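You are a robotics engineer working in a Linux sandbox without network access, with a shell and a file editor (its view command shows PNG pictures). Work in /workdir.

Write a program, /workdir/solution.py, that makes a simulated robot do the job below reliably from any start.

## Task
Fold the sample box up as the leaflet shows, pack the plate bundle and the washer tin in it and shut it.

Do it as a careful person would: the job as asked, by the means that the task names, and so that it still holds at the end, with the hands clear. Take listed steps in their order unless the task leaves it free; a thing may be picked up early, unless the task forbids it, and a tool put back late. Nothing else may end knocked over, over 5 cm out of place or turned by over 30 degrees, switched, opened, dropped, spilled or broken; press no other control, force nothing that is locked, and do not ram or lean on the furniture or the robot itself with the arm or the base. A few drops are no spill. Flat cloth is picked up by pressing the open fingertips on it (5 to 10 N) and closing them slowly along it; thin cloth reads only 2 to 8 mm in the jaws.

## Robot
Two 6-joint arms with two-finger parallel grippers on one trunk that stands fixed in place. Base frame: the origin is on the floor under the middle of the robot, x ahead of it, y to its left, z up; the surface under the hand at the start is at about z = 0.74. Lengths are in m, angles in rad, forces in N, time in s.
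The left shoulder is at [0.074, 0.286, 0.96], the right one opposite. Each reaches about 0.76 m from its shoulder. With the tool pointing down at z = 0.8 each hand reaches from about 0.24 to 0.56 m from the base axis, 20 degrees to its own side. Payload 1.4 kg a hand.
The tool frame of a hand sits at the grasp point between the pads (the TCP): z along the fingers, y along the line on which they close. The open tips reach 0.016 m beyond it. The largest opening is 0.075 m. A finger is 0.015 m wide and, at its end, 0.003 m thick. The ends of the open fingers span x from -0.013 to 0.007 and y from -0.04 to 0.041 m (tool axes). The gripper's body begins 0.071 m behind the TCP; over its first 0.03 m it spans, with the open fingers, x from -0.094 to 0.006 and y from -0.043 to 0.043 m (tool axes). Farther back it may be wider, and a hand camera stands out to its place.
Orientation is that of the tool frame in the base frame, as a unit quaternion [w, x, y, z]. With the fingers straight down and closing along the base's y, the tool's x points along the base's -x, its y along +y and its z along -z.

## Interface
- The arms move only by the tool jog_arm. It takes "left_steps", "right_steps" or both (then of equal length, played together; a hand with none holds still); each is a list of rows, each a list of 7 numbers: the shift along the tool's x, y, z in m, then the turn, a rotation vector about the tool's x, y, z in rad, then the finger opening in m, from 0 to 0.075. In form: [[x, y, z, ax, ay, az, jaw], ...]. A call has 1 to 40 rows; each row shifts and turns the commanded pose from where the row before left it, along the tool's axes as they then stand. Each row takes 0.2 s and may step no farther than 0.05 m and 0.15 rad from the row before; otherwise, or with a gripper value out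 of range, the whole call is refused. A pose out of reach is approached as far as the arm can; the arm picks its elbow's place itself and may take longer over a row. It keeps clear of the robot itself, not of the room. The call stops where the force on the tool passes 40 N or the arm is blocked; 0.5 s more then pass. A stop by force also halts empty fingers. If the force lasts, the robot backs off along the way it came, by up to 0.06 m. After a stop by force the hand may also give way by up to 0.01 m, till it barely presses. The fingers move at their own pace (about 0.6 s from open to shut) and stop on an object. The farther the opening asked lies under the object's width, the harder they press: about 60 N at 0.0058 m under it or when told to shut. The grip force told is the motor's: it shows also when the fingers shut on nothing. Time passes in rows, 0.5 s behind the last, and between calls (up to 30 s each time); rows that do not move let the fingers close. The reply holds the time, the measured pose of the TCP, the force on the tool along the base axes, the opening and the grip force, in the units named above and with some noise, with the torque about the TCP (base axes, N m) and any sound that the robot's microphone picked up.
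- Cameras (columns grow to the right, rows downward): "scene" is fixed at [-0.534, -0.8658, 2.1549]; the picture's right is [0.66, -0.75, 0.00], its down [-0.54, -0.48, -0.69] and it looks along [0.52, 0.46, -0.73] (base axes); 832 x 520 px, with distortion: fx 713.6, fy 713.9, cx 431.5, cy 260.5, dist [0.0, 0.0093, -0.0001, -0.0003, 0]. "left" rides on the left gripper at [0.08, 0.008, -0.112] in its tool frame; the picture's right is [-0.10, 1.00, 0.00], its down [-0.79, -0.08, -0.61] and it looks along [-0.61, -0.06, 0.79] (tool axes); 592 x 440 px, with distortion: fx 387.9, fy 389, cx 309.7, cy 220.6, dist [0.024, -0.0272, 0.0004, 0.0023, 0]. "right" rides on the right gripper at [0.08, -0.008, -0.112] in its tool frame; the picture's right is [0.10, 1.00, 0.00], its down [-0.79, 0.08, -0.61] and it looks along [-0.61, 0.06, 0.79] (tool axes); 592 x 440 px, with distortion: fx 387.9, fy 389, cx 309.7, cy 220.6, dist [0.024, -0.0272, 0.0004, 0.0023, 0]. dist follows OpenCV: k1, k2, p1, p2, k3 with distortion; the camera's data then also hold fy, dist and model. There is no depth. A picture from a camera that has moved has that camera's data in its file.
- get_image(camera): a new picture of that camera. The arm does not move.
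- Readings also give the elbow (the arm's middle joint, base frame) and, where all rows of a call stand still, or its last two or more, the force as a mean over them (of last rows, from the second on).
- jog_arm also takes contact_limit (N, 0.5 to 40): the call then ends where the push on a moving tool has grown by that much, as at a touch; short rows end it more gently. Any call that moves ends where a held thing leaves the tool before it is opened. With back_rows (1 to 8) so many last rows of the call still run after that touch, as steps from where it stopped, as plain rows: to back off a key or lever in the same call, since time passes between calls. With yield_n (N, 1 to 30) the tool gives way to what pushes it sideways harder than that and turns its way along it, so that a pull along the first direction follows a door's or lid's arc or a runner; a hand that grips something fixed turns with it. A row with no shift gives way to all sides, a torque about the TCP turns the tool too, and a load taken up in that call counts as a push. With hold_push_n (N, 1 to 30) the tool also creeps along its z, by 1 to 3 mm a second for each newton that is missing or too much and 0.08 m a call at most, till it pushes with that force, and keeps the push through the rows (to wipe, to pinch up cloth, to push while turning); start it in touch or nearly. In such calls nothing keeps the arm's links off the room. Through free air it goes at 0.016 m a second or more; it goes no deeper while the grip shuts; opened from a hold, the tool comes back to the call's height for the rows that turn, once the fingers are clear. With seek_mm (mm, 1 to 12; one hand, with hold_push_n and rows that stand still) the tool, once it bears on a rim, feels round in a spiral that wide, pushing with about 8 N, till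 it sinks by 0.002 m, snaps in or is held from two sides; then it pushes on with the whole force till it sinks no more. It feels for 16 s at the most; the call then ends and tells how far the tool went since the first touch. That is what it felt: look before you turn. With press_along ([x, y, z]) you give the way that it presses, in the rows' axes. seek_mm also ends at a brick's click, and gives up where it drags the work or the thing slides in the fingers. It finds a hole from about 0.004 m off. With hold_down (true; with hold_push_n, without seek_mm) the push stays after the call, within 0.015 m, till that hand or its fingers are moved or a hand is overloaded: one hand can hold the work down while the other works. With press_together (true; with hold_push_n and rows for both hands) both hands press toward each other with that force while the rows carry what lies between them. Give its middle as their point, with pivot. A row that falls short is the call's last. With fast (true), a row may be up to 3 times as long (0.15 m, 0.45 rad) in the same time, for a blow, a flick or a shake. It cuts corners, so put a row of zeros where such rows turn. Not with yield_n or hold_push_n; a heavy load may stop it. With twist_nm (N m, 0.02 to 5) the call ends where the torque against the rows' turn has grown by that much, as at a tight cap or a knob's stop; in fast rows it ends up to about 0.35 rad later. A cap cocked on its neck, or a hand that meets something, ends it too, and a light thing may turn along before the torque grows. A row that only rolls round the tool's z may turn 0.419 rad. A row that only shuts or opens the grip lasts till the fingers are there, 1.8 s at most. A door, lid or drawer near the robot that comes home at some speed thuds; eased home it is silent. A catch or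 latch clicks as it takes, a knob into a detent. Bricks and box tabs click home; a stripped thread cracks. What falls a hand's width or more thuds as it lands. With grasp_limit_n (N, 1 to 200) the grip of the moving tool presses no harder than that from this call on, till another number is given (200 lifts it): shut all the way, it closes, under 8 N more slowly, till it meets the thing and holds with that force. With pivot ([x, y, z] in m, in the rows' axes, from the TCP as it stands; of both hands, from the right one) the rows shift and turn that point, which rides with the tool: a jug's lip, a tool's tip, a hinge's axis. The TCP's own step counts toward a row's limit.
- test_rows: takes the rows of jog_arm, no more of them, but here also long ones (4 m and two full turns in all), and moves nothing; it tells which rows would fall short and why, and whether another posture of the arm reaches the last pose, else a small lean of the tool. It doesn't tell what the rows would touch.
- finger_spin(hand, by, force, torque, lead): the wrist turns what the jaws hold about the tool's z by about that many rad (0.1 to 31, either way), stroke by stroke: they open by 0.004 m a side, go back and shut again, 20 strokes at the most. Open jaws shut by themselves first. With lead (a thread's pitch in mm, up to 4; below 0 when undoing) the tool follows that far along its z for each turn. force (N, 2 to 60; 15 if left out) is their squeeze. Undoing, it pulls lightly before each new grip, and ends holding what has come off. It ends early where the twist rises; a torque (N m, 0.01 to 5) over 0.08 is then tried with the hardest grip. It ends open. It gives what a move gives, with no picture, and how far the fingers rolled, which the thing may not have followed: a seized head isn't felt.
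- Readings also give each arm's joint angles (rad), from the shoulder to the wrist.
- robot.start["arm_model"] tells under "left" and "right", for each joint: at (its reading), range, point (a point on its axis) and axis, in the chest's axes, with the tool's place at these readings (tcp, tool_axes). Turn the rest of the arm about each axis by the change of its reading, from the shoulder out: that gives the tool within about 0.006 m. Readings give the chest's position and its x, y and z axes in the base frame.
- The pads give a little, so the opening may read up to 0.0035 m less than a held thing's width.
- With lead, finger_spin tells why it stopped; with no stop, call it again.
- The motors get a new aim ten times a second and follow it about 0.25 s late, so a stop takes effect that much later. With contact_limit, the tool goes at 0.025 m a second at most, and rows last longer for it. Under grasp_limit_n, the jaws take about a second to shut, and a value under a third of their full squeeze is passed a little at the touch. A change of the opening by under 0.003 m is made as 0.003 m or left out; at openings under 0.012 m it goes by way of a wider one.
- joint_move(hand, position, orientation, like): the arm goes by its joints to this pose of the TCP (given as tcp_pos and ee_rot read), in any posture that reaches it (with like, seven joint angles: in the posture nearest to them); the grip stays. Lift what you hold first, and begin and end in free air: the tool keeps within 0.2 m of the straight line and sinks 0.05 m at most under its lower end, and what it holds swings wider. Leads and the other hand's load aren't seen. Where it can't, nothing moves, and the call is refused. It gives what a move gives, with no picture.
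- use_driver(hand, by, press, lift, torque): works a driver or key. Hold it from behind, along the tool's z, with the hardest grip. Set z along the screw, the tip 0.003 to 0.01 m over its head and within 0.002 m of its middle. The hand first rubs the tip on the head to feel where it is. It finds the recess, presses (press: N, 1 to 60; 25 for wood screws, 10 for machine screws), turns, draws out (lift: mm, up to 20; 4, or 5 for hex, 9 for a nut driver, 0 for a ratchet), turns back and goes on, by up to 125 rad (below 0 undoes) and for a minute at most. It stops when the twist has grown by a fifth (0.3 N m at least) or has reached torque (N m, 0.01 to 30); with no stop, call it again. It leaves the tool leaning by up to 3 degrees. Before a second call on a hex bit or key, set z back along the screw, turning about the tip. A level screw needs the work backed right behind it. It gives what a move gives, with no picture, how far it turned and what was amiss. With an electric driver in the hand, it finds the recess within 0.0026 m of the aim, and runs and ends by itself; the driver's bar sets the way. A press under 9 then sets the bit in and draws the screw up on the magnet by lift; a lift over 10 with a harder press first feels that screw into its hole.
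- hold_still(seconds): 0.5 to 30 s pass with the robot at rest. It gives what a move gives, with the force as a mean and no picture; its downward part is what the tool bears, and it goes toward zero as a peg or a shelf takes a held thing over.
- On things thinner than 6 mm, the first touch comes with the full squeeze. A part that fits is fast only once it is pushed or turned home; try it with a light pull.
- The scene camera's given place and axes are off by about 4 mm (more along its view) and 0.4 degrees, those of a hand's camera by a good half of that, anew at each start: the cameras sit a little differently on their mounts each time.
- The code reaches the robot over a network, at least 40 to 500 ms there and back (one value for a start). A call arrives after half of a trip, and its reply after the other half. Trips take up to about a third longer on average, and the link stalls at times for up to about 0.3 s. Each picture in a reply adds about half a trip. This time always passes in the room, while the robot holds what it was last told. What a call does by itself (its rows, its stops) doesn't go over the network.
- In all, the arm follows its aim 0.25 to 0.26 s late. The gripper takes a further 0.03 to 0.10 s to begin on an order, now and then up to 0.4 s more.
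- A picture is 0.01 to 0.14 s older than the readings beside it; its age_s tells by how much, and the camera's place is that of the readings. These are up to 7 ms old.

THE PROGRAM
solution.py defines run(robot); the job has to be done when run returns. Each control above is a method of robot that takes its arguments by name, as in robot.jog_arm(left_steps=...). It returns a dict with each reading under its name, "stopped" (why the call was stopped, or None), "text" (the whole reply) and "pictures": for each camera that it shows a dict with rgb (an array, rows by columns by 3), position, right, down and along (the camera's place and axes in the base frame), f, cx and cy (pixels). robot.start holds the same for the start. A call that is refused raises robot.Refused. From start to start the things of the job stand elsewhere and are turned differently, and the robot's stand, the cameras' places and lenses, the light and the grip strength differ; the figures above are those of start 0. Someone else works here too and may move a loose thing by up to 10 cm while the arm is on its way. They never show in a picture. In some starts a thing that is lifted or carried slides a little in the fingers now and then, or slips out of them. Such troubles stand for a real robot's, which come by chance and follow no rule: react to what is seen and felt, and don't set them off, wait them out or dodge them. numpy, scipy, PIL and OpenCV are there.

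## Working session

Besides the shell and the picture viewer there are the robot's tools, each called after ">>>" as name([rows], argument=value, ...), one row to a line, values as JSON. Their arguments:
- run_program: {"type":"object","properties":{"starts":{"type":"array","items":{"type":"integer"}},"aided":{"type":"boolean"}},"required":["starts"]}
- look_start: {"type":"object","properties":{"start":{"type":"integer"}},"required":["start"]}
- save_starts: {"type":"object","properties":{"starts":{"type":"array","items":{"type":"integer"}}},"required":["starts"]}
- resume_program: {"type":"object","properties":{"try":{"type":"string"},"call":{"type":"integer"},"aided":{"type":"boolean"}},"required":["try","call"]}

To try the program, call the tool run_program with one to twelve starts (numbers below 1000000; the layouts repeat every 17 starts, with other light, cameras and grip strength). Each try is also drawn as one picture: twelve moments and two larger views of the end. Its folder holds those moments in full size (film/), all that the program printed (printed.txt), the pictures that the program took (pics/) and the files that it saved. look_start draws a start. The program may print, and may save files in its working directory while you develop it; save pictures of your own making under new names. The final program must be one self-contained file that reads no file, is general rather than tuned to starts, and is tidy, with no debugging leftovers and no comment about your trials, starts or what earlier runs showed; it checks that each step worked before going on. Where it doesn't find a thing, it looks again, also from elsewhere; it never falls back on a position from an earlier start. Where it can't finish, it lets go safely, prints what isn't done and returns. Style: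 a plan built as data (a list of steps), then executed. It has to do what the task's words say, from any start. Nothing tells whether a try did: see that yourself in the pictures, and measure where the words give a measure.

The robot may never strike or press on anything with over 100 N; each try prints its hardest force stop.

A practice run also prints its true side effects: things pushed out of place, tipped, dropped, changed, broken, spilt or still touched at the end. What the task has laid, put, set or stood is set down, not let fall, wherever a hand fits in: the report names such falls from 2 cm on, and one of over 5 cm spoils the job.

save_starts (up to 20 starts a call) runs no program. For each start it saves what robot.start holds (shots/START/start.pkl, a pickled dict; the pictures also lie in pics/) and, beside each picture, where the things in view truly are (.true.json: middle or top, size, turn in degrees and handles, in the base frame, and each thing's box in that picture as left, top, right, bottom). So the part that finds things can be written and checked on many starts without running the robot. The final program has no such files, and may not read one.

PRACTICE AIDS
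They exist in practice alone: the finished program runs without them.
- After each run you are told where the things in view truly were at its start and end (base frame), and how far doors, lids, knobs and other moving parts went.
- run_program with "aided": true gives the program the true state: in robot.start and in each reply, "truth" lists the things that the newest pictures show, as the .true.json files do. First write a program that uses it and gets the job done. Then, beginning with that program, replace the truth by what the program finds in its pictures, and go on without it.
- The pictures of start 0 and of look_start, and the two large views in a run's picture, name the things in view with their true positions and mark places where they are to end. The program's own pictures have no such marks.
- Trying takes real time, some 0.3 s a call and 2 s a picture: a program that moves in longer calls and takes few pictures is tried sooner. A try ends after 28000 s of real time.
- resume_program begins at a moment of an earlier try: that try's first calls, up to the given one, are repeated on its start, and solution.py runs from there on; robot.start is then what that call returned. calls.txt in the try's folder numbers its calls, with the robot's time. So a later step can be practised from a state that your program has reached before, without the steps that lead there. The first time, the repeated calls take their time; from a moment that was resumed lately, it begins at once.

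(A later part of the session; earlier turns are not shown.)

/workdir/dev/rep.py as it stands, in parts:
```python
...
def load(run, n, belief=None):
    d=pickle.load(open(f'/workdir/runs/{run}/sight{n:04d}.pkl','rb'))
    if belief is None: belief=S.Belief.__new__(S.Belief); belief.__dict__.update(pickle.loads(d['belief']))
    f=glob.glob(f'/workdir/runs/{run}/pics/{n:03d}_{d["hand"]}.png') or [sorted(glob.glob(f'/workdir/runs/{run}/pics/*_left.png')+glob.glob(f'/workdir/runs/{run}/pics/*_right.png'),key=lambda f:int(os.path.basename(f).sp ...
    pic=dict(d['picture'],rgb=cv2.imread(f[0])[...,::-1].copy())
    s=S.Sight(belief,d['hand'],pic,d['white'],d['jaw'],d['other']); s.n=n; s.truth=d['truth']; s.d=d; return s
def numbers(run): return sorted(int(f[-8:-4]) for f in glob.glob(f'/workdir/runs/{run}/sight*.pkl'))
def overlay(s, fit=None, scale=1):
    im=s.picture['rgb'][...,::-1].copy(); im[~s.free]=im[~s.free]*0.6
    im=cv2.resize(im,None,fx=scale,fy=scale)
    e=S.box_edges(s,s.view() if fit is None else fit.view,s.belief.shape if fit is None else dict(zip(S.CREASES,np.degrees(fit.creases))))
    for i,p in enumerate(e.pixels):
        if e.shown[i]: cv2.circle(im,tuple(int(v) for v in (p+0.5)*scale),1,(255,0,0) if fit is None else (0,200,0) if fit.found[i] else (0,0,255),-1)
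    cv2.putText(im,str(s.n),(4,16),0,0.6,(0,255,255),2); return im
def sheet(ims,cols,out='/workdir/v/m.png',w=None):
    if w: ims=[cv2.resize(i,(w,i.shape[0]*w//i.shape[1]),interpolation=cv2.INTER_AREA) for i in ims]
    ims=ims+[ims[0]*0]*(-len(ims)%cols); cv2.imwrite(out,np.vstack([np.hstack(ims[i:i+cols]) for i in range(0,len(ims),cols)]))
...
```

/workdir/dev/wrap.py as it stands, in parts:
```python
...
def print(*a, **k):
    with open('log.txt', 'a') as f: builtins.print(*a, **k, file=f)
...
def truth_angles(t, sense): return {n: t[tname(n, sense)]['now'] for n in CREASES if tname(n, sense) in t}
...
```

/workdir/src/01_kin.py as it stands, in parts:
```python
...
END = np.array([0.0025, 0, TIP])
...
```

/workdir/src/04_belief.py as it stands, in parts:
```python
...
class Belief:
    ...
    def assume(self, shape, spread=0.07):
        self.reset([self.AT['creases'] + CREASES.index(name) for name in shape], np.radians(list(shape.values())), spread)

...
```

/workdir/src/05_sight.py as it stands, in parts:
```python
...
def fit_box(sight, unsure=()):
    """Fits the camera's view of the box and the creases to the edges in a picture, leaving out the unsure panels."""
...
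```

>>> run_program(starts=[11,5,3,0], aided=true)

```text
start 11: the program ran to its end; ended at 1012 s after 352 calls; force stops 0; side effects: none; picture: runs/073_start11/film.png
truly, at the start (base frame, m): sample box middle [0.434, 0.087, 0.741], turned -180.0 degrees; plate bundle middle [0.375, -0.301, 0.748], turned -54.0 degrees; sample box inside top [0.434, 0.085, 0.743], turned -180.0 degrees; washer tin middle [0.567, -0.323, 0.748], turned -119.0 degrees; folded work shirt middle [0.49, 0.546, 0.769], turned -89.0 degrees; sample box inner wall middle [0.434, 0.257, 0.741], turned to -0.0 degrees (shut 90.0, open 0.0); sample box right front ear middle [0.32, 0.194, 0.741], turned to -0.0 degrees (shut 90.0, open 0.0); folded work shirt middle [0.507, 0.551, 0.749], turned -91.0 degrees; sample box wall top middle [0.434, 0.227, 0.741], turned to -0.0 degrees (shut 90.0, open 0.0); sample box front wall middle [0.434, 0.196, 0.741], turned to -0.0 degrees (shut 90.0, open 0.0); top tool cabinet drawer middle [-0.1, -0.717, 0.872], slid to 0.0 (shut 0.0, open 0.375); sample box lid flap middle [0.435, -0.226, 0.741], turned to 0.0 degrees (shut 90.0, open 0.0); sample box right side middle [0.32, 0.087, 0.741], turned to -0.0 degrees (shut 90.0, open 0.0); sample box left front ear middle [0.548, 0.195, 0.741], turned to -0.0 degrees (shut 90.0, open 0.0); second tool cabinet drawer middle [-0.1, -0.717, 0.779], slid to 0.0 (shut 0.0, open 0.375); sample box right lid wing middle [0.331, -0.13, 0.741], turned to 0.0 degrees (shut 90.0, open 0.0)
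truly, at the end (base frame, m): sample box middle [0.418, 0.06, 0.742], turned -173.0 degrees; plate bundle middle [0.375, -0.346, 0.748], turned -53.0 degrees; sample box inside top [0.418, 0.058, 0.743], turned -173.0 degrees; washer tin middle [0.567, -0.323, 0.748], turned -119.0 degrees; folded work shirt middle [0.49, 0.546, 0.769], turned -89.0 degrees; folded work shirt middle [0.507, 0.551, 0.749], turned -91.0 degrees; sample box inner wall middle [0.397, 0.229, 0.742], turned to 0.1 degrees (shut 90.0, open 0.0); sample box lid flap middle [0.456, -0.251, 0.742], turned to 0.3 degrees (shut 90.0, open 0.0); sample box wall top middle [0.4, 0.199, 0.742], turned to 0.3 degrees (shut 90.0, open 0.0); sample box right front ear middle [0.302, 0.151, 0.766], turned to -23.8 degrees (shut 90.0, open 0.0); sample box right lid wing middle [0.342, -0.168, 0.746], turned to 13.3 degrees (shut 90.0, open 0.0); sample box front wall middle [0.404, 0.168, 0.742], turned to 0.2 degrees (shut 90.0, open 0.0)
truly, parts that move: sample box inner wall turns from 90 (shut) to 0 (open) degrees: -0 at the start, -0 to 0.1 on the way, 0.1 at the end; sample box right front ear turns from 90 (shut) to 0 (open) degrees: -0 at the start, -51 to 0.3 on the way, -23.8 at the end; sample box wall top turns from 90 (shut) to 0 (open) degrees: -0 at the start, -0 to 0.3 on the way, 0.3 at the end; sample box front wall turns from 90 (shut) to 0 (open) degrees: -0 at the start, -0 to 1.9 on the way, 0.2 at the end; top tool cabinet drawer slides from 0 (shut) to 375 (open) mm: 0 at the start, 0 to 0 on the way, 0 at the end; sample box lid flap turns from 90 (shut) to 0 (open) degrees: 0 at the start, 0 to 0.3 on the way, 0.3 at the end; sample box right side turns from 90 (shut)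 to 0 (open) degrees: -0 at the start, -0 to 153 on the way, 79.3 at the end; sample box left front ear turns from 90 (shut) to 0 (open) degrees: -0 at the start, -13.2 to 157.8 on the way, 89.3 at the end
END crack the front wall

start 5: the program ran to its end; ended at 1442 s after 544 calls; force stops 0; side effects: none; picture: runs/073_start5/film.png
truly, at the start (base frame, m): sample box middle [0.5, 0.2, 0.741], turned 161.0 degrees; plate bundle middle [0.408, -0.218, 0.748], turned 44.0 degrees; sample box inside top [0.499, 0.198, 0.743], turned 161.0 degrees; washer tin middle [0.5, -0.203, 0.748], turned -92.0 degrees; sample box right back ear middle [0.357, 0.135, 0.741], turned to 0.0 degrees (shut 90.0, open 0.0); sample box right side middle [0.392, 0.236, 0.741], turned to -0.0 degrees (shut 90.0, open 0.0); sample box back wall middle [0.465, 0.096, 0.741], turned to -0.0 degrees (shut 90.0, open 0.0); sample box right lid wing middle [0.332, 0.028, 0.741], turned to 0.0 degrees (shut 90.0, open 0.0); sample box right front ear middle [0.427, 0.338, 0.741], turned to -0.0 degrees (shut 90.0, open 0.0); sample box lid middle [0.431, -0.002, 0.741], turned to 0.0 degrees (shut 90.0, open 0.0); sample box front wall middle [0.535, 0.303, 0.741], turned to -0.0 degrees (shut 90.0, open 0.0); sample box left back ear middle [0.573, 0.061, 0.741], turned to 0.0 degrees (shut 90.0, open 0.0); sample box wall top middle [0.545, 0.332, 0.741], turned to -0.0 degrees (shut 90.0, open 0.0); sample box left side middle [0.608, 0.163, 0.741], turned to -0.0 degrees (shut 90.0, open 0.0); ear defenders middle [0.1, -0.8, 1.001], turned 170.0 degrees; sample box inner wall middle [0.555, 0.361, 0.741], turned to 0.0 degrees (shut 90.0, open 0.0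)
truly, at the end (base frame, m): sample box middle [0.413, 0.092, 0.741], turned -179.0 degrees; plate bundle middle [0.38, 0.085, 0.751], turned 91.0 degrees; sample box inside top [0.413, 0.09, 0.743], turned -179.0 degrees; washer tin middle [0.565, -0.262, 0.748], turned -92.0 degrees; folded work shirt middle [0.489, 0.596, 0.769], turned -89.0 degrees; ear defenders middle [0.1, -0.8, 1.001], turned 170.0 degrees; folded work shirt middle [0.506, 0.601, 0.749], turned -91.0 degrees; sample box wall top middle [0.411, 0.171, 0.797], turned to 88.2 degrees (shut 90.0, open 0.0); sample box front wall middle [0.411, 0.174, 0.769], turned to 89.5 degrees (shut 90.0, open 0.0); sample box lid flap middle [0.417, -0.118, 0.917], turned to 65.0 degrees (shut 90.0, open 0.0); sample box inner wall middle [0.411, 0.167, 0.77], turned to 91.1 degrees (shut 90.0, open 0.0); top tool cabinet drawer middle [-0.1, -0.667, 0.872], slid to 0.0 (shut 0.0, open 0.375)
truly, parts that move: sample box right back ear turns from 90 (shut) to 0 (open) degrees: 0 at the start, -75 to 167.9 on the way, 93.7 at the end; sample box right side turns from 90 (shut) to 0 (open) degrees: -0 at the start, -0 to 160 on the way, 91 at the end; sample box back wall turns from 90 (shut) to 0 (open) degrees: -0 at the start, -3.3 to 42.5 on the way, 42.4 at the end; sample box right lid wing turns from 90 (shut) to 0 (open) degrees: 0 at the start, 0 to 171 on the way, 94.6 at the end; sample box right front ear turns from 90 (shut) to 0 (open) degrees: -0 at the start, -75.1 to 156.1 on the way, 89.6 at the end; sample box lid turns from 90 (shut) to 0 (open) degrees: 0 at the start, -1.3 to 20.8 on the way, 8 at the end; sample box front wall turns from 90 (shut) to 0 (open) degrees: -0 at the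 start, -0.1 to 90.4 on the way, 89.5 at the end; sample box left back ear turns from 90 (shut) to 0 (open) degrees: 0 at the start, -12.4 to 152.6 on the way, 87 at the end
END pack the washer tin

start 3: the program ran to its end; ended at 1163 s after 456 calls; force stops 0; side effects: none; picture: runs/073_start3/film.png
truly, at the start (base frame, m): sample box middle [0.407, -0.065, 0.741], turned 42.0 degrees; plate bundle middle [0.365, -0.323, 0.748], turned 16.0 degrees; sample box inside top [0.406, -0.063, 0.743], turned 42.0 degrees; washer tin middle [0.517, -0.332, 0.748], turned -102.0 degrees; folded work shirt middle [0.44, 0.496, 0.769], turned -89.0 degrees; folded work shirt middle [0.457, 0.501, 0.749], turned -91.0 degrees; sample box right lid wing middle [0.337, 0.165, 0.741], turned to 0.0 degrees (shut 90.0, open 0.0); sample box lid flap middle [0.196, 0.166, 0.741], turned to 0.0 degrees (shut 90.0, open 0.0); sample box lid middle [0.263, 0.093, 0.741], turned to -0.0 degrees (shut 90.0, open 0.0); sample box right back ear middle [0.419, 0.092, 0.741], turned to 0.0 degrees (shut 90.0, open 0.0); top tool cabinet drawer middle [-0.15, -0.767, 0.872], slid to 0.0 (shut 0.0, open 0.375); sample box back wall middle [0.333, 0.016, 0.741], turned to -0.0 degrees (shut 90.0, open 0.0); sample box left lid wing middle [0.185, 0.025, 0.741], turned to 0.0 degrees (shut 90.0, open 0.0); second tool cabinet drawer middle [-0.15, -0.767, 0.779], slid to 0.0 (shut 0.0, open 0.375)
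truly, at the end (base frame, m): sample box middle [0.412, -0.084, 0.741], turned -1.0 degrees; folded work shirt middle [0.44, 0.496, 0.769], turned -89.0 degrees; folded work shirt middle [0.457, 0.501, 0.749], turned -91.0 degrees; sample box wall top middle [0.411, -0.162, 0.797], turned to 87.7 degrees (shut 90.0, open 0.0); sample box front wall middle [0.411, -0.165, 0.769], turned to 89.5 degrees (shut 90.0, open 0.0); sample box inner wall middle [0.411, -0.158, 0.77], turned to 91.6 degrees (shut 90.0, open 0.0); sample box lid flap middle [0.411, -0.154, 0.767], turned to 85.2 degrees (shut 90.0, open 0.0)
truly, parts that move: sample box right lid wing turns from 90 (shut) to 0 (open) degrees: 0 at the start, -0.1 to 172 on the way, 101.9 at the end; sample box lid flap turns from 90 (shut) to 0 (open) degrees: 0 at the start, 0 to 110.9 on the way, 85.2 at the end; sample box lid turns from 90 (shut) to 0 (open) degrees: -0 at the start, -1.4 to 94.6 on the way, 94.6 at the end; sample box right back ear turns from 90 (shut) to 0 (open) degrees: 0 at the start, -10.7 to 153.5 on the way, 86.1 at the end; top tool cabinet drawer slides from 0 (shut) to 375 (open) mm: 0 at the start, 0 to 0 on the way, 0 at the end; sample box back wall turns from 90 (shut) to 0 (open) degrees: -0 at the start, -6.3 to 90.4 on the way, 87.9 at the end; sample box left lid wing turns from 90 (shut) to 0 (open) degrees: 0 at the start, 0 to 169.3 on the way, 94.4 at the end; second tool cabinet drawer slides from 0 (shut) to 375 (open) mm: 0 at the start, 0 to 0 on the way, 0 at the end
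END None

start 0: the program ran to its end; ended at 876 s after 337 calls; force stops 0; side effects: none; picture: runs/073_start0/film.png
truly, at the start (base frame, m): sample box middle [0.324, 0.105, 0.741], turned -174.0 degrees; plate bundle middle [0.347, -0.306, 0.748], turned -33.0 degrees; sample box inside top [0.325, 0.103, 0.743], turned -174.0 degrees; washer tin middle [0.473, -0.294, 0.748], turned -116.0 degrees; sample box right side middle [0.211, 0.092, 0.741], turned to -0.0 degrees (shut 90.0, open 0.0); sample box right back ear middle [0.223, -0.015, 0.741], turned to 0.0 degrees (shut 90.0, open 0.0); sample box back wall middle [0.337, -0.003, 0.741], turned to -0.0 degrees (shut 90.0, open 0.0); sample box right lid wing middle [0.246, -0.122, 0.741], turned to 0.0 degrees (shut 90.0, open 0.0); sample box front wall middle [0.312, 0.214, 0.741], turned to -0.0 degrees (shut 90.0, open 0.0); sample box lid middle [0.348, -0.107, 0.741], turned to 0.0 degrees (shut 90.0, open 0.0); sample box left side middle [0.438, 0.118, 0.741], turned to -0.0 degrees (shut 90.0, open 0.0); sample box left back ear middle [0.45, 0.011, 0.741], turned to 0.0 degrees (shut 90.0, open 0.0); sample box wall top middle [0.309, 0.244, 0.741], turned to -0.0 degrees (shut 90.0, open 0.0); sample box inner wall middle [0.305, 0.275, 0.741], turned to 0.0 degrees (shut 90.0, open 0.0); sample box left lid wing middle [0.451, -0.099, 0.741], turned to 0.0 degrees (shut 90.0, open 0.0); sample box left front ear middle [0.426, 0.225, 0.741], turned to -0.0 degrees (shut 90.0, open 0.0)
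truly, at the end (base frame, m): sample box middle [0.394, 0.126, 0.742], turned -179.0 degrees; plate bundle middle [0.347, -0.306, 0.748], turned -33.0 degrees; sample box inside top [0.394, 0.124, 0.743], turned -179.0 degrees; washer tin middle [0.473, -0.294, 0.748], turned -116.0 degrees; folded work shirt middle [0.39, 0.546, 0.769], turned -89.0 degrees; folded work shirt middle [0.407, 0.551, 0.749], turned -91.0 degrees; sample box wall top middle [0.394, 0.204, 0.797], turned to 90.4 degrees (shut 90.0, open 0.0); sample box front wall middle [0.394, 0.208, 0.769], turned to 89.5 degrees (shut 90.0, open 0.0); sample box inner wall middle [0.394, 0.201, 0.769], turned to 88.8 degrees (shut 90.0, open 0.0); ear defenders middle [0.0, -0.85, 1.001], turned 170.0 degrees; sample box lid flap middle [0.398, -0.187, 0.742], turned to 0.5 degrees (shut 90.0, open 0.0); sample box right side middle [0.309, 0.125, 0.769], turned to 91.3 degrees (shut 90.0, open 0.0)
truly, parts that move: sample box right side turns from 90 (shut) to 0 (open) degrees: -0 at the start, -0 to 152.5 on the way, 91.3 at the end; sample box right back ear turns from 90 (shut) to 0 (open) degrees: 0 at the start, -49.9 to 158.9 on the way, 88.9 at the end; sample box back wall turns from 90 (shut) to 0 (open) degrees: -0 at the start, -2.7 to 13.7 on the way, -0.7 at the end; sample box right lid wing turns from 90 (shut) to 0 (open) degrees: 0 at the start, 0 to 44 on the way, 10.4 at the end; sample box front wall turns from 90 (shut) to 0 (open) degrees: -0 at the start, -0.1 to 90.5 on the way, 89.5 at the end; sample box lid turns from 90 (shut) to 0 (open) degrees: 0 at the start, -0.7 to 11.5 on the way, 0.5 at the end; sample box left side turns from 90 (shut) to 0 (open) degrees: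 -0 at the start, -0 to 142.2 on the way, 90.6 at the end; sample box left back ear turns from 90 (shut) to 0 (open) degrees: 0 at the start, -12.5 to 152.9 on the way, 85.5 at the end
END fold the near wing
```

View /workdir/runs/073_start3/film.png

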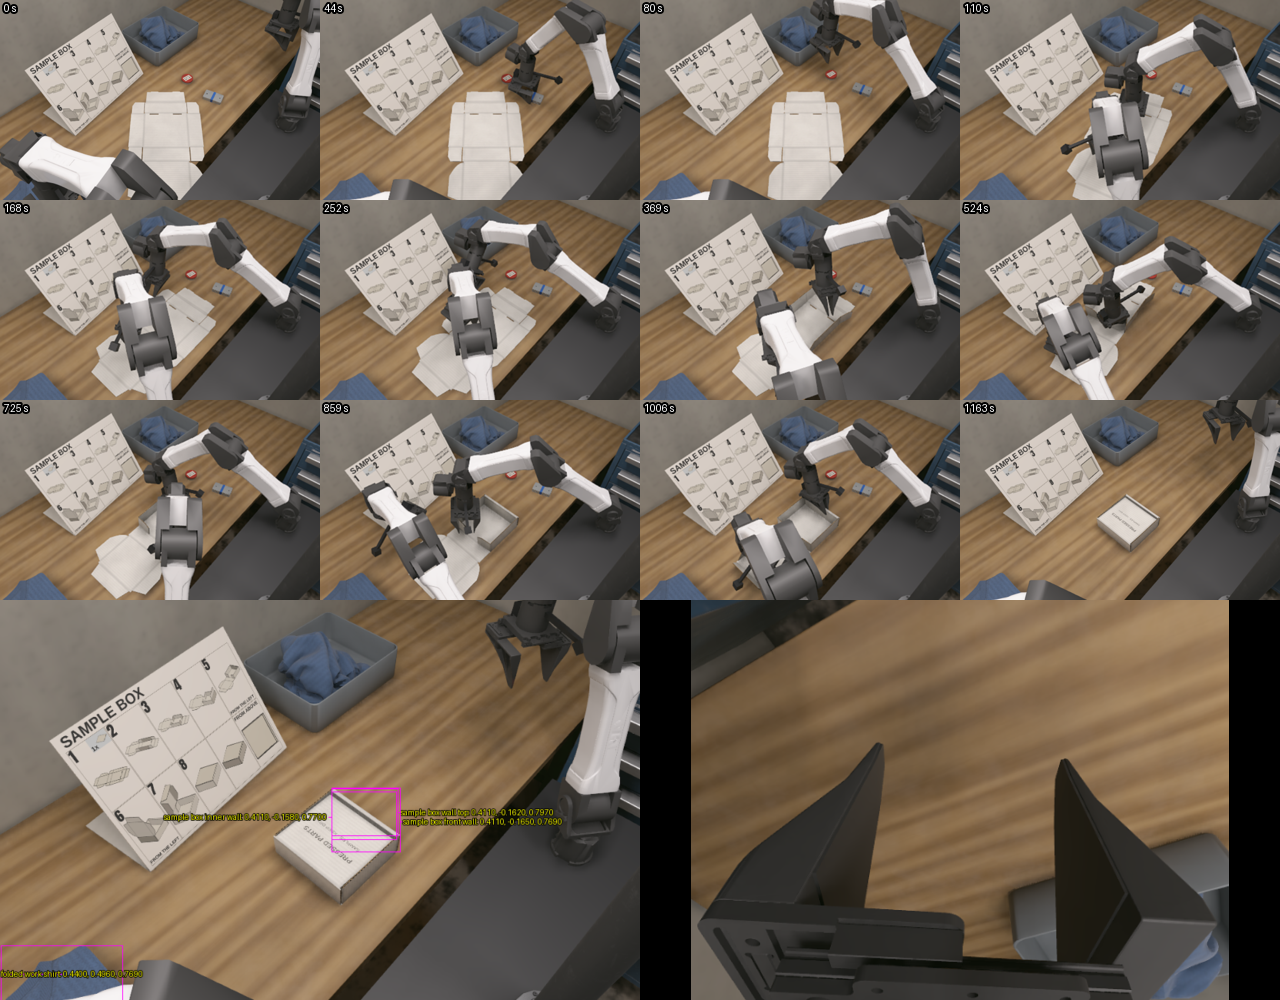

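```bash
cd /workdir && cat > dev/sm.sh <<'EOF'
#!/bin/bash
# step summary: headers, failures, mismatches
for r in "$@"; do echo "--- $r"; grep -E '^===|^[a-z].*: |!!|\*\*|^END|Trace|Error' /workdir/runs/$r/log.txt | awk '/^ +[a-z]+ -?[0-9]/{s="";for(i=1;i<NF;i+=2) if($(i+1)~/!!/) s=s" "$i" "$(i+1); printf " {%s}", s; next} /^===/{sub(/^=== /,""); sub(/ attempt 0/,""); gsub(/ the /," "); printf "\n%s", $0; next} {sub(/^ */,""); sub(/^[a-z ]*: /,""); printf " | %s", substr($0,1,90)}'; echo; done
EOF
chmod +x dev/sm.sh; dev/sm.sh 073_start3 073_start11
```

```text
--- 073_start3

#2 2s find blank
#20 32s move plate bundle aside
#33 59s move washer tin aside
#46 83s slide blank into reach
#81 162s crack far side
#94 203s crack far side attempt 1
#106 245s stand far side up
#118 284s crack near side
#130 323s stand near side up { ns 66(87!!) nfe 3(-14!!) nbe 3(-14!!)}
#149 369s stand near side up attempt 1
#164 410s turn far back ear in
#175 440s turn near back ear in { ns 129(88!!) nfe -45(-14!!) nbe -2(12!!)}
#192 477s turn near back ear in attempt 1 { nfe -45(-14!!)}
#203 506s turn near back ear in attempt 2
#220 540s turn far front ear in
#259 628s turn near front ear in
#270 654s crack front wall
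#281 692s roll front wall over | ** #294 heard: click, click { wt 75(90!!) iw 45(89!!) nfe 68(90!!)}
#306 752s roll front wall over attempt 1
#324 804s crack far wing { wt 71(90!!) iw 46(89!!)}
#341 849s fold far wing { wt 71(90!!) iw 46(89!!)}
#353 888s fold near wing { wt 71(90!!) iw 46(89!!)}
#365 928s crack flap { wt 71(90!!) iw 46(89!!)}
#376 963s fold flap { wt 70(90!!) iw 47(89!!)}
#388 995s crack back wall { wt 69(89!!) iw 46(90!!)}
#399 1025s stand back wall up { iw 13(92!!)}
#413 1067s pack plate bundle
#430 1099s pack washer tin
#447 1133s shut lid { nfe 81(90!!) fw 92(102!!)} | END None 1163s
--- 073_start11

#2 2s find blank
#22 40s move plate bundle aside
#35 72s slide blank into reach
#42 87s crack far side
#55 135s stand far side up
#67 178s crack near side
#83 235s stand near side up { ns 5(90!!) nfe 18(-25!!) nbe 15(-25!!)}
#101 290s crack near side { ns 1(90!!) nfe 1(-24!!) nbe 26(-25!!) ffe 42(-1!!)}
#120 349s crack near side attempt 1 | the box is not where it was { ns -9(90!!) nfe 1(-24!!) nbe 45(-25!!)} | the box is not to be made out { ns -12(90!!) nfe 72(-24!!) nbe 43(-25!!)}
#148 412s crack near side attempt 2 | the box is not where it was { ns 123(90!!) nfe 29(-24!!) nbe -2(-25!!)}
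#165 453s stand near side up attempt 1 | the box is not where it was { ns 123(90!!) nfe 13(-24!!) nbe -37(-25!!)}
#181 486s turn far back ear in { ns -43(90!!) nfe 12(-24!!) nbe -38(-25!!)}
#192 522s crack near side | the box is not where it was
#203 552s stand near side up { nfe 60(-24!!)}
#217 594s turn near back ear in { ns 130(78!!) nfe 60(-24!!) nbe -1(90!!)}
#234 642s turn near back ear in attempt 1 { nfe 60(-24!!)}
#246 687s turn far front ear in { nfe 60(-24!!)}
#257 720s turn near front ear in { ns 133(79!!) nfe 7(-24!!)}
#271 757s turn near front ear in attempt 1 | the hands find no room for it { ns 128(79!!) nfe -4(-24!!) nbe 87(97!!)}
#282 801s turn near front ear in attempt 2 { ns 128(79!!) nfe -4(-23!!) nbe 87(97!!)} | the box is not where it was { ns 128(79!!) nfe -4(-23!!) nbe 87(97!!)}
#299 860s turn near front ear in attempt 2 { ns 122(79!!) nfe 83(-24!!) nbe -2(97!!)}
#316 908s crack front wall | a hand finds no free way { ns 121(79!!) nfe 83(-24!!) nbe -0(97!!)}
#323 930s crack front wall attempt 1 | a hand finds no free way { ns 120(79!!) nfe 83(-24!!) nbe -0(97!!)}
#330 948s crack front wall attempt 2 | a hand finds no free way { ns 119(79!!) nfe 83(-24!!) nbe -0(97!!)}
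#337 967s crack front wall attempt 2 | a hand finds no free way { ns 119(79!!) nfe 83(-24!!) nbe -0(97!!)}
#344 986s crack front wall attempt 2 | a hand finds no free way { ns 118(79!!) nfe 83(-24!!) nbe -0(97!!)} | END crack the front wall 1012s
```

```bash
cd /workdir/dev && cat scan.py; cat > sh.py <<'EOF'
from rep import *
# sh.py RUN n n n ... [t] : overlays with belief before (or with the true angles)
run=sys.argv[1]; ns=[int(a) for a in sys.argv[2:] if a.isdigit()]; ims=[]
for n in ns:
    s=load(run,n)
    if 't' in sys.argv:
        A=S.truth_angles(s.truth,s.belief.sense); s.belief.assume(A,0.02); f=S.fit_box(s); ims.append(overlay(s,f))
    elif 'r' in sys.argv: ims.append(s.picture['rgb'][...,::-1].copy())
    else: ims.append(overlay(s))
sheet(ims,2 if len(ims) in (2,4) else 3,w=None if len(ims)<=4 else 470)
EOF
python3 -c "
from rep import *
print(numbers('073_start11'))"; grep -n -A14 "#83 235s" ../runs/073_start11/log.txt | cut -c1-200; awk '/=== #83/,/=== #101/' ../runs/073_start11/log.txt | grep "fit\|cpu"
```

```text
from why import *
def scan(job,options,xs=np.arange(0.35,0.451,0.02),ys=(0.06,0.11,0.16,0.21),yaw=0):
    for y in ys:
        print('  y %.2f'%y,' '.join('%.2f:%5.1f'%(x,S._best(job.planner,options,job.belief.box(np.array([x,y*job.belief.sense,job.station[2]+yaw])))[0]) for x in xs))
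[4, 5, 7, 8, 11, 12, 15, 16, 18, 19, 21, 22, 24, 26, 35, 37, 38, 41, 42, 45, 46, 54, 55, 57, 58, 66, 67, 70, 71, 79, 80, 82, 83, 85, 86, 94, 95, 97, 98, 100, 101, 104, 105, 113, 114, 116, 117, 119, 120, 123, 124, 130, 131, 133, 134, 136, 137, 141, 142, 144, 145, 147, 148, 151, 152, 158, 159, 161, 162, 164, 165, 167, 168, 174, 175, 177, 178, 180, 181, 183, 184, 191, 192, 195, 196, 202, 203, 205, 206, 213, 214, 216, 217, 219, 220, 227, 228, 230, 231, 233, 234, 236, 237, 245, 246, 248, 249, 256, 257, 259, 260, 267, 268, 270, 271, 275, 276, 278, 279, 281, 282, 284, 285, 288, 289, 291, 292, 298, 299, 301, 302, 309, 310, 312, 313, 315, 316, 322, 323, 329, 330, 336, 337, 343, 344, 350, 351]
100:  #83 235s cpu22  box [407.5  90.7 180.5] err [-6.9  0.2  0.7] tilt 0
101-      ns 17(18) nw 9(14) nfe 2(0) fs 84(84)
102:=== #83 235s stand the near side up attempt 0
103-    plan cost 0.1 option 0 of 3 {'l': ([0.03, 0.29, -0.96], [0.1, 0.95, 0.3]), 'r': ([-0.0, 0.0, -1.0], [1.0, -0.01, -0.0])} at [407.5  90.7] 0.4s
104-    fit #85 l 33/39 [ 0.2  0.8 -0. ] 0.0s
105-    fit #86 r 32/39 [-0.4  1.   0.4] 0.1s
106-      #87 r aim [20. 60.  3.] miss [ 1.5  0.8 -0.2] F [-0.3 -0.7 23.7] w50.0
107-      #88 l aim [150.4 -30.    2.2] miss [-1.1  0.7  0.3] F [0.1 0.3 1.4] w45.1
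108-      #89 l aim [ 55.1 -30.   32.5] miss [ 1.7  1.2 -4.5] F [ 5.2  2.6 15.3] w20.6
109-      #91 l aim [ 68.4 -30.  102.4] miss [-0.5  0.3 -0.1] F [ 0.2 -0.  -1.3] w23.3
110-      #92 r aim [20. 60. 73.] miss [ 0.6  1.9 -1.9] F [-1.4 -1.1 -0.7] w50.0
111-    fit #94 l 114/151 [ 4.3 11.5  0. ] 0.1s
112-    fit #95 r 116/137 [0.  1.4 0.2] 0.1s
113-    fit #97 l 63/100 [-0.2 -0.2 -0.4] 0.1s
114-    fit #98 r 82/130 [ 1.  -0.3 -0.2] 0.1s
115-    fit #100 l 64/104 [ 0.4  0.3 -0.1] 0.1s
116-    fit #101 r 74/129 [-0.1  0.   0.1] 0.1s
    fit #85 l 33/39 [ 0.2  0.8 -0. ] 0.0s
    fit #86 r 32/39 [-0.4  1.   0.4] 0.1s
    fit #94 l 114/151 [ 4.3 11.5  0. ] 0.1s
    fit #95 r 116/137 [0.  1.4 0.2] 0.1s
    fit #97 l 63/100 [-0.2 -0.2 -0.4] 0.1s
    fit #98 r 82/130 [ 1.  -0.3 -0.2] 0.1s
    fit #100 l 64/104 [ 0.4  0.3 -0.1] 0.1s
    fit #101 r 74/129 [-0.1  0.   0.1] 0.1s
  #101 290s cpu32  box [407.8  90.4 180.5] err [-6.9 -0.2  0.8] tilt 0
```

```bash
cd /workdir/dev && python3 sh.py 073_start11 94 95 97 98 t
```

```text
(no output)
```

View /workdir/v/m.png

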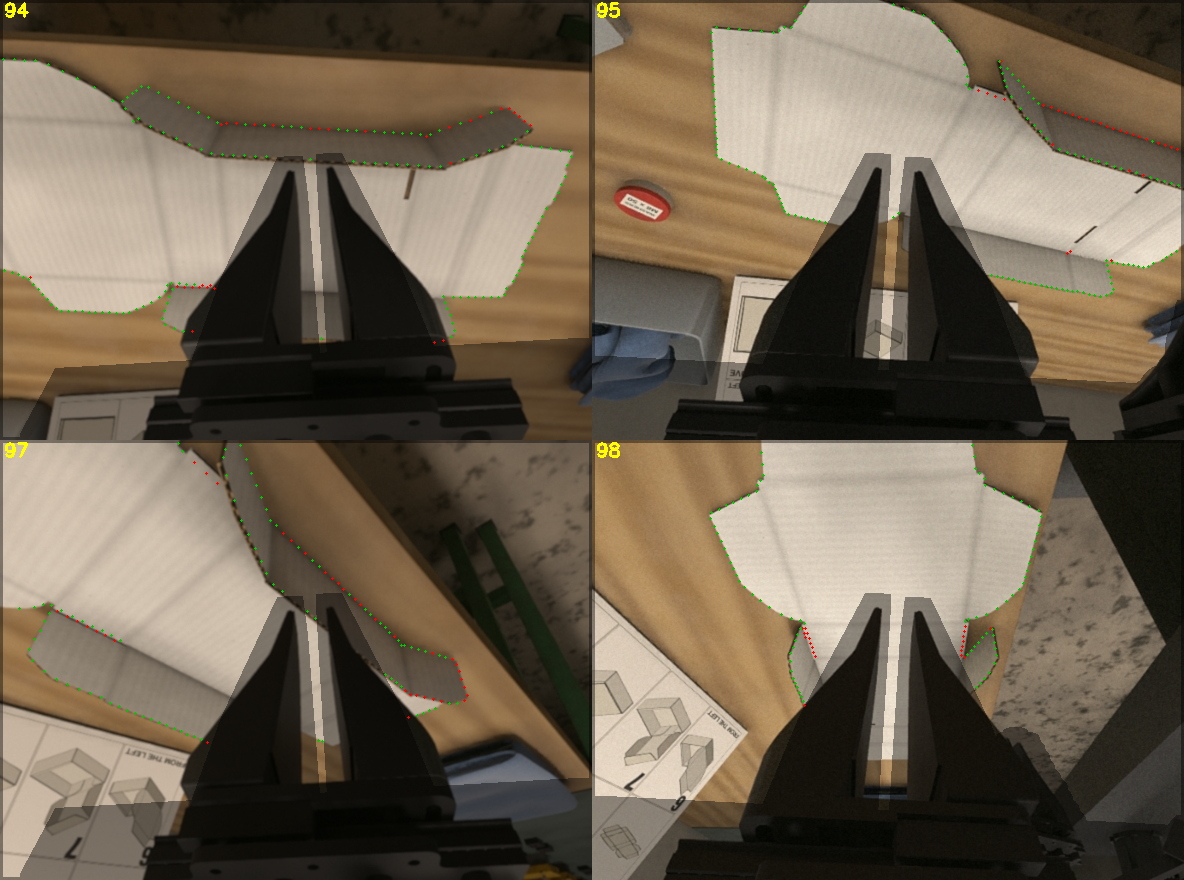

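```bash
cd /workdir && dev/sm.sh 073_start5 073_start0 | cut -c1-220; for r in 073_start{0,3,5,11}; do awk '/=== .*stand the (far|near) side up attempt 0/{p=1; printf "\n%s %s:", FILENAME, $6; next} /===/{p=0} p&&/aim \[ *-?[3-6][0-9]\.[0-9] +-30\. +[23]/{print; }' runs/$r/log.txt; done | grep . | cut -c1-160
```

```text
--- 073_start5

#2 2s find blank
#21 33s move plate bundle aside
#34 60s move washer tin aside
#50 91s slide blank into reach
#78 161s crack far side
#91 206s crack far side attempt 1
#103 248s stand far side up
#115 288s crack near side
#128 336s stand near side up { ns 12(87!!) nfe 48(-13!!) nbe 39(-13!!)}
#147 386s stand near side up attempt 1 { ns 16(95!!) nfe 29(-42!!) nbe 29(-42!!)}
#165 431s stand near side up attempt 2 { ns 8(95!!) nfe 45(-42!!) nbe 43(-42!!)}
#183 478s stand near side up attempt 2
#198 523s turn far back ear in
#209 554s turn near back ear in
#220 587s turn near back ear in attempt 1
#231 618s turn far front ear in
#242 650s turn near front ear in
#259 696s crack front wall
#270 737s crack front wall attempt 1
#312 855s roll front wall over | ** #325 heard: click, click
#331 909s crack far wing | the box is not where it was
#340 922s crack far wing attempt 1
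#351 961s fold far wing
#365 1020s crack near wing
#376 1056s fold near wing
#388 1095s crack flap
#399 1134s fold flap { wt 71(90!!) iw 44(89!!)}
#411 1168s crack back wall | the box is not where it was { wt 71(90!!) iw 44(89!!)}
#418 1180s crack back wall attempt 1 { wt 69(89!!) iw 43(90!!)}
#429 1209s stand back wall up { fw 83(90!!) wt 74(88!!) iw 44(91!!)}
#443 1253s pack plate bundle | the box is not where it was { wt 73(88!!) iw 44(91!!)}
#464 1301s pack plate bundle attempt 1 { wt 71(88!!) iw 44(91!!)}
#483 1345s pack washer tin | no hand gets at the washer tin { wt 70(88!!) iw 44(91!!)}
#493 1362s pack washer tin attempt 1 | no hand gets at the washer tin { wt 70(88!!) iw 44(91!!)}
#503 1377s pack washer tin attempt 2 | no hand gets at the washer tin { wt 70(88!!) iw 44(91!!)}
#513 1391s pack washer tin attempt 2 | no hand gets at the washer tin { wt 67(88!!) iw 43(91!!)}
#523 1406s pack washer tin attempt 2 | no hand gets at the washer tin { wt 66(88!!) iw 43(91!!)}
#533 1422s pack washer tin attempt 2 | no hand gets at the washer tin { wt 65(88!!) iw 41(91!!)} | END pack the washer tin 1442s
--- 073_start0

#2 2s find blank
#22 33s slide blank into reach
#36 67s crack far side
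#49 111s stand far side up
#61 150s crack near side
#73 196s stand near side up { ns 64(90!!) nfe 5(-25!!) nbe 3(-25!!)}
#92 248s stand near side up attempt 1 { ns 53(90!!) nfe 2(-25!!) nbe 1(-25!!)}
#109 295s stand near side up attempt 2 | the box is not where it was { ns 72(90!!) nfe 1(-25!!)}
#123 320s turn far back ear in { ns 66(90!!) nfe 8(-25!!) nbe -1(-25!!)}
#140 359s turn near back ear in | the box is not where it was
#156 392s turn near back ear in attempt 1 { ns 129(77!!) nfe 75(-25!!) nbe -2(89!!)}
#173 429s turn near back ear in attempt 2 { nfe 75(-25!!)}
#184 463s turn far front ear in
#195 492s turn near front ear in { ns 65(83!!) nfe 8(87!!) nbe 11(89!!)}
#212 534s turn near front ear in attempt 1 { nbe 11(89!!)}
#225 578s crack front wall
#236 615s roll front wall over | ** #249 heard: click, click
#255 666s crack far wing
#266 701s fold far wing { wt 71(90!!) iw 44(89!!)}
#280 758s crack near wing { wt 71(90!!) iw 44(89!!)}
#291 794s fold near wing | the box is not where it was { wt 69(90!!) iw 43(89!!)}
#300 809s fold near wing attempt 1 | the box is not where it was { wt 68(90!!) iw 42(89!!)}
#309 824s fold near wing attempt 2 | the box is not where it was { wt 68(90!!) iw 42(89!!)}
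#318 839s fold near wing attempt 2 | the box is not where it was { wt 67(90!!) iw 41(89!!)}
#327 854s fold near wing attempt 2 | the box is not where it was { wt 67(90!!) iw 41(89!!)} | END fold the near wing 876s
runs/073_start0/log.txt far:      #55 l aim [-55.1 -30.   33.1] miss [-1.7 -1.3 -1.9] F [-1.9  1.9 10.3] w20.4
runs/073_start0/log.txt near:      #80 l aim [ 55.1 -30.   32.9] miss [-4.8  0.7 -3.3] F [ 5.4  2.6 14.9] w20.4
runs/073_start3/log.txt far:      #112 r aim [-55.1 -30.   32. ] miss [-4.5  0.3 -3. ] F [-3.   1.8  7.5] w20.2
runs/073_start3/log.txt near:      #136 r aim [ 55.1 -30.   32.6] miss [-6.8  0.8 -3.5] F [ 3.4  2.5 13.5] w20.8
runs/073_start5/log.txt far:      #109 l aim [-55.1 -30.   32.6] miss [-2.7  0.3 -2.8] F [-4.8  1.5  8.3] w20.1
runs/073_start5/log.txt near:      #134 l aim [ 55.1 -30.   31.9] miss [ 1.1  0.3 -3.4] F [ 3.6  3.  14.9] w20.1
runs/073_start11/log.txt far:      #61 l aim [-55.1 -30.   33.5] miss [ 0.6  0.1 -2.2] F [-4.2  1.4  8.3] w20.2
runs/073_start11/log.txt near:      #89 l aim [ 55.1 -30.   32.5] miss [ 1.7  1.2 -4.5] F [ 5.2  2.6 15.3] w20.6
runs/073_start11/log.txt near:      #208 l aim [ 55.1 -30.   32.2] miss [-15.7 -27.7 -27. ] F [1.1 1.4 7.5] w20.2
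```

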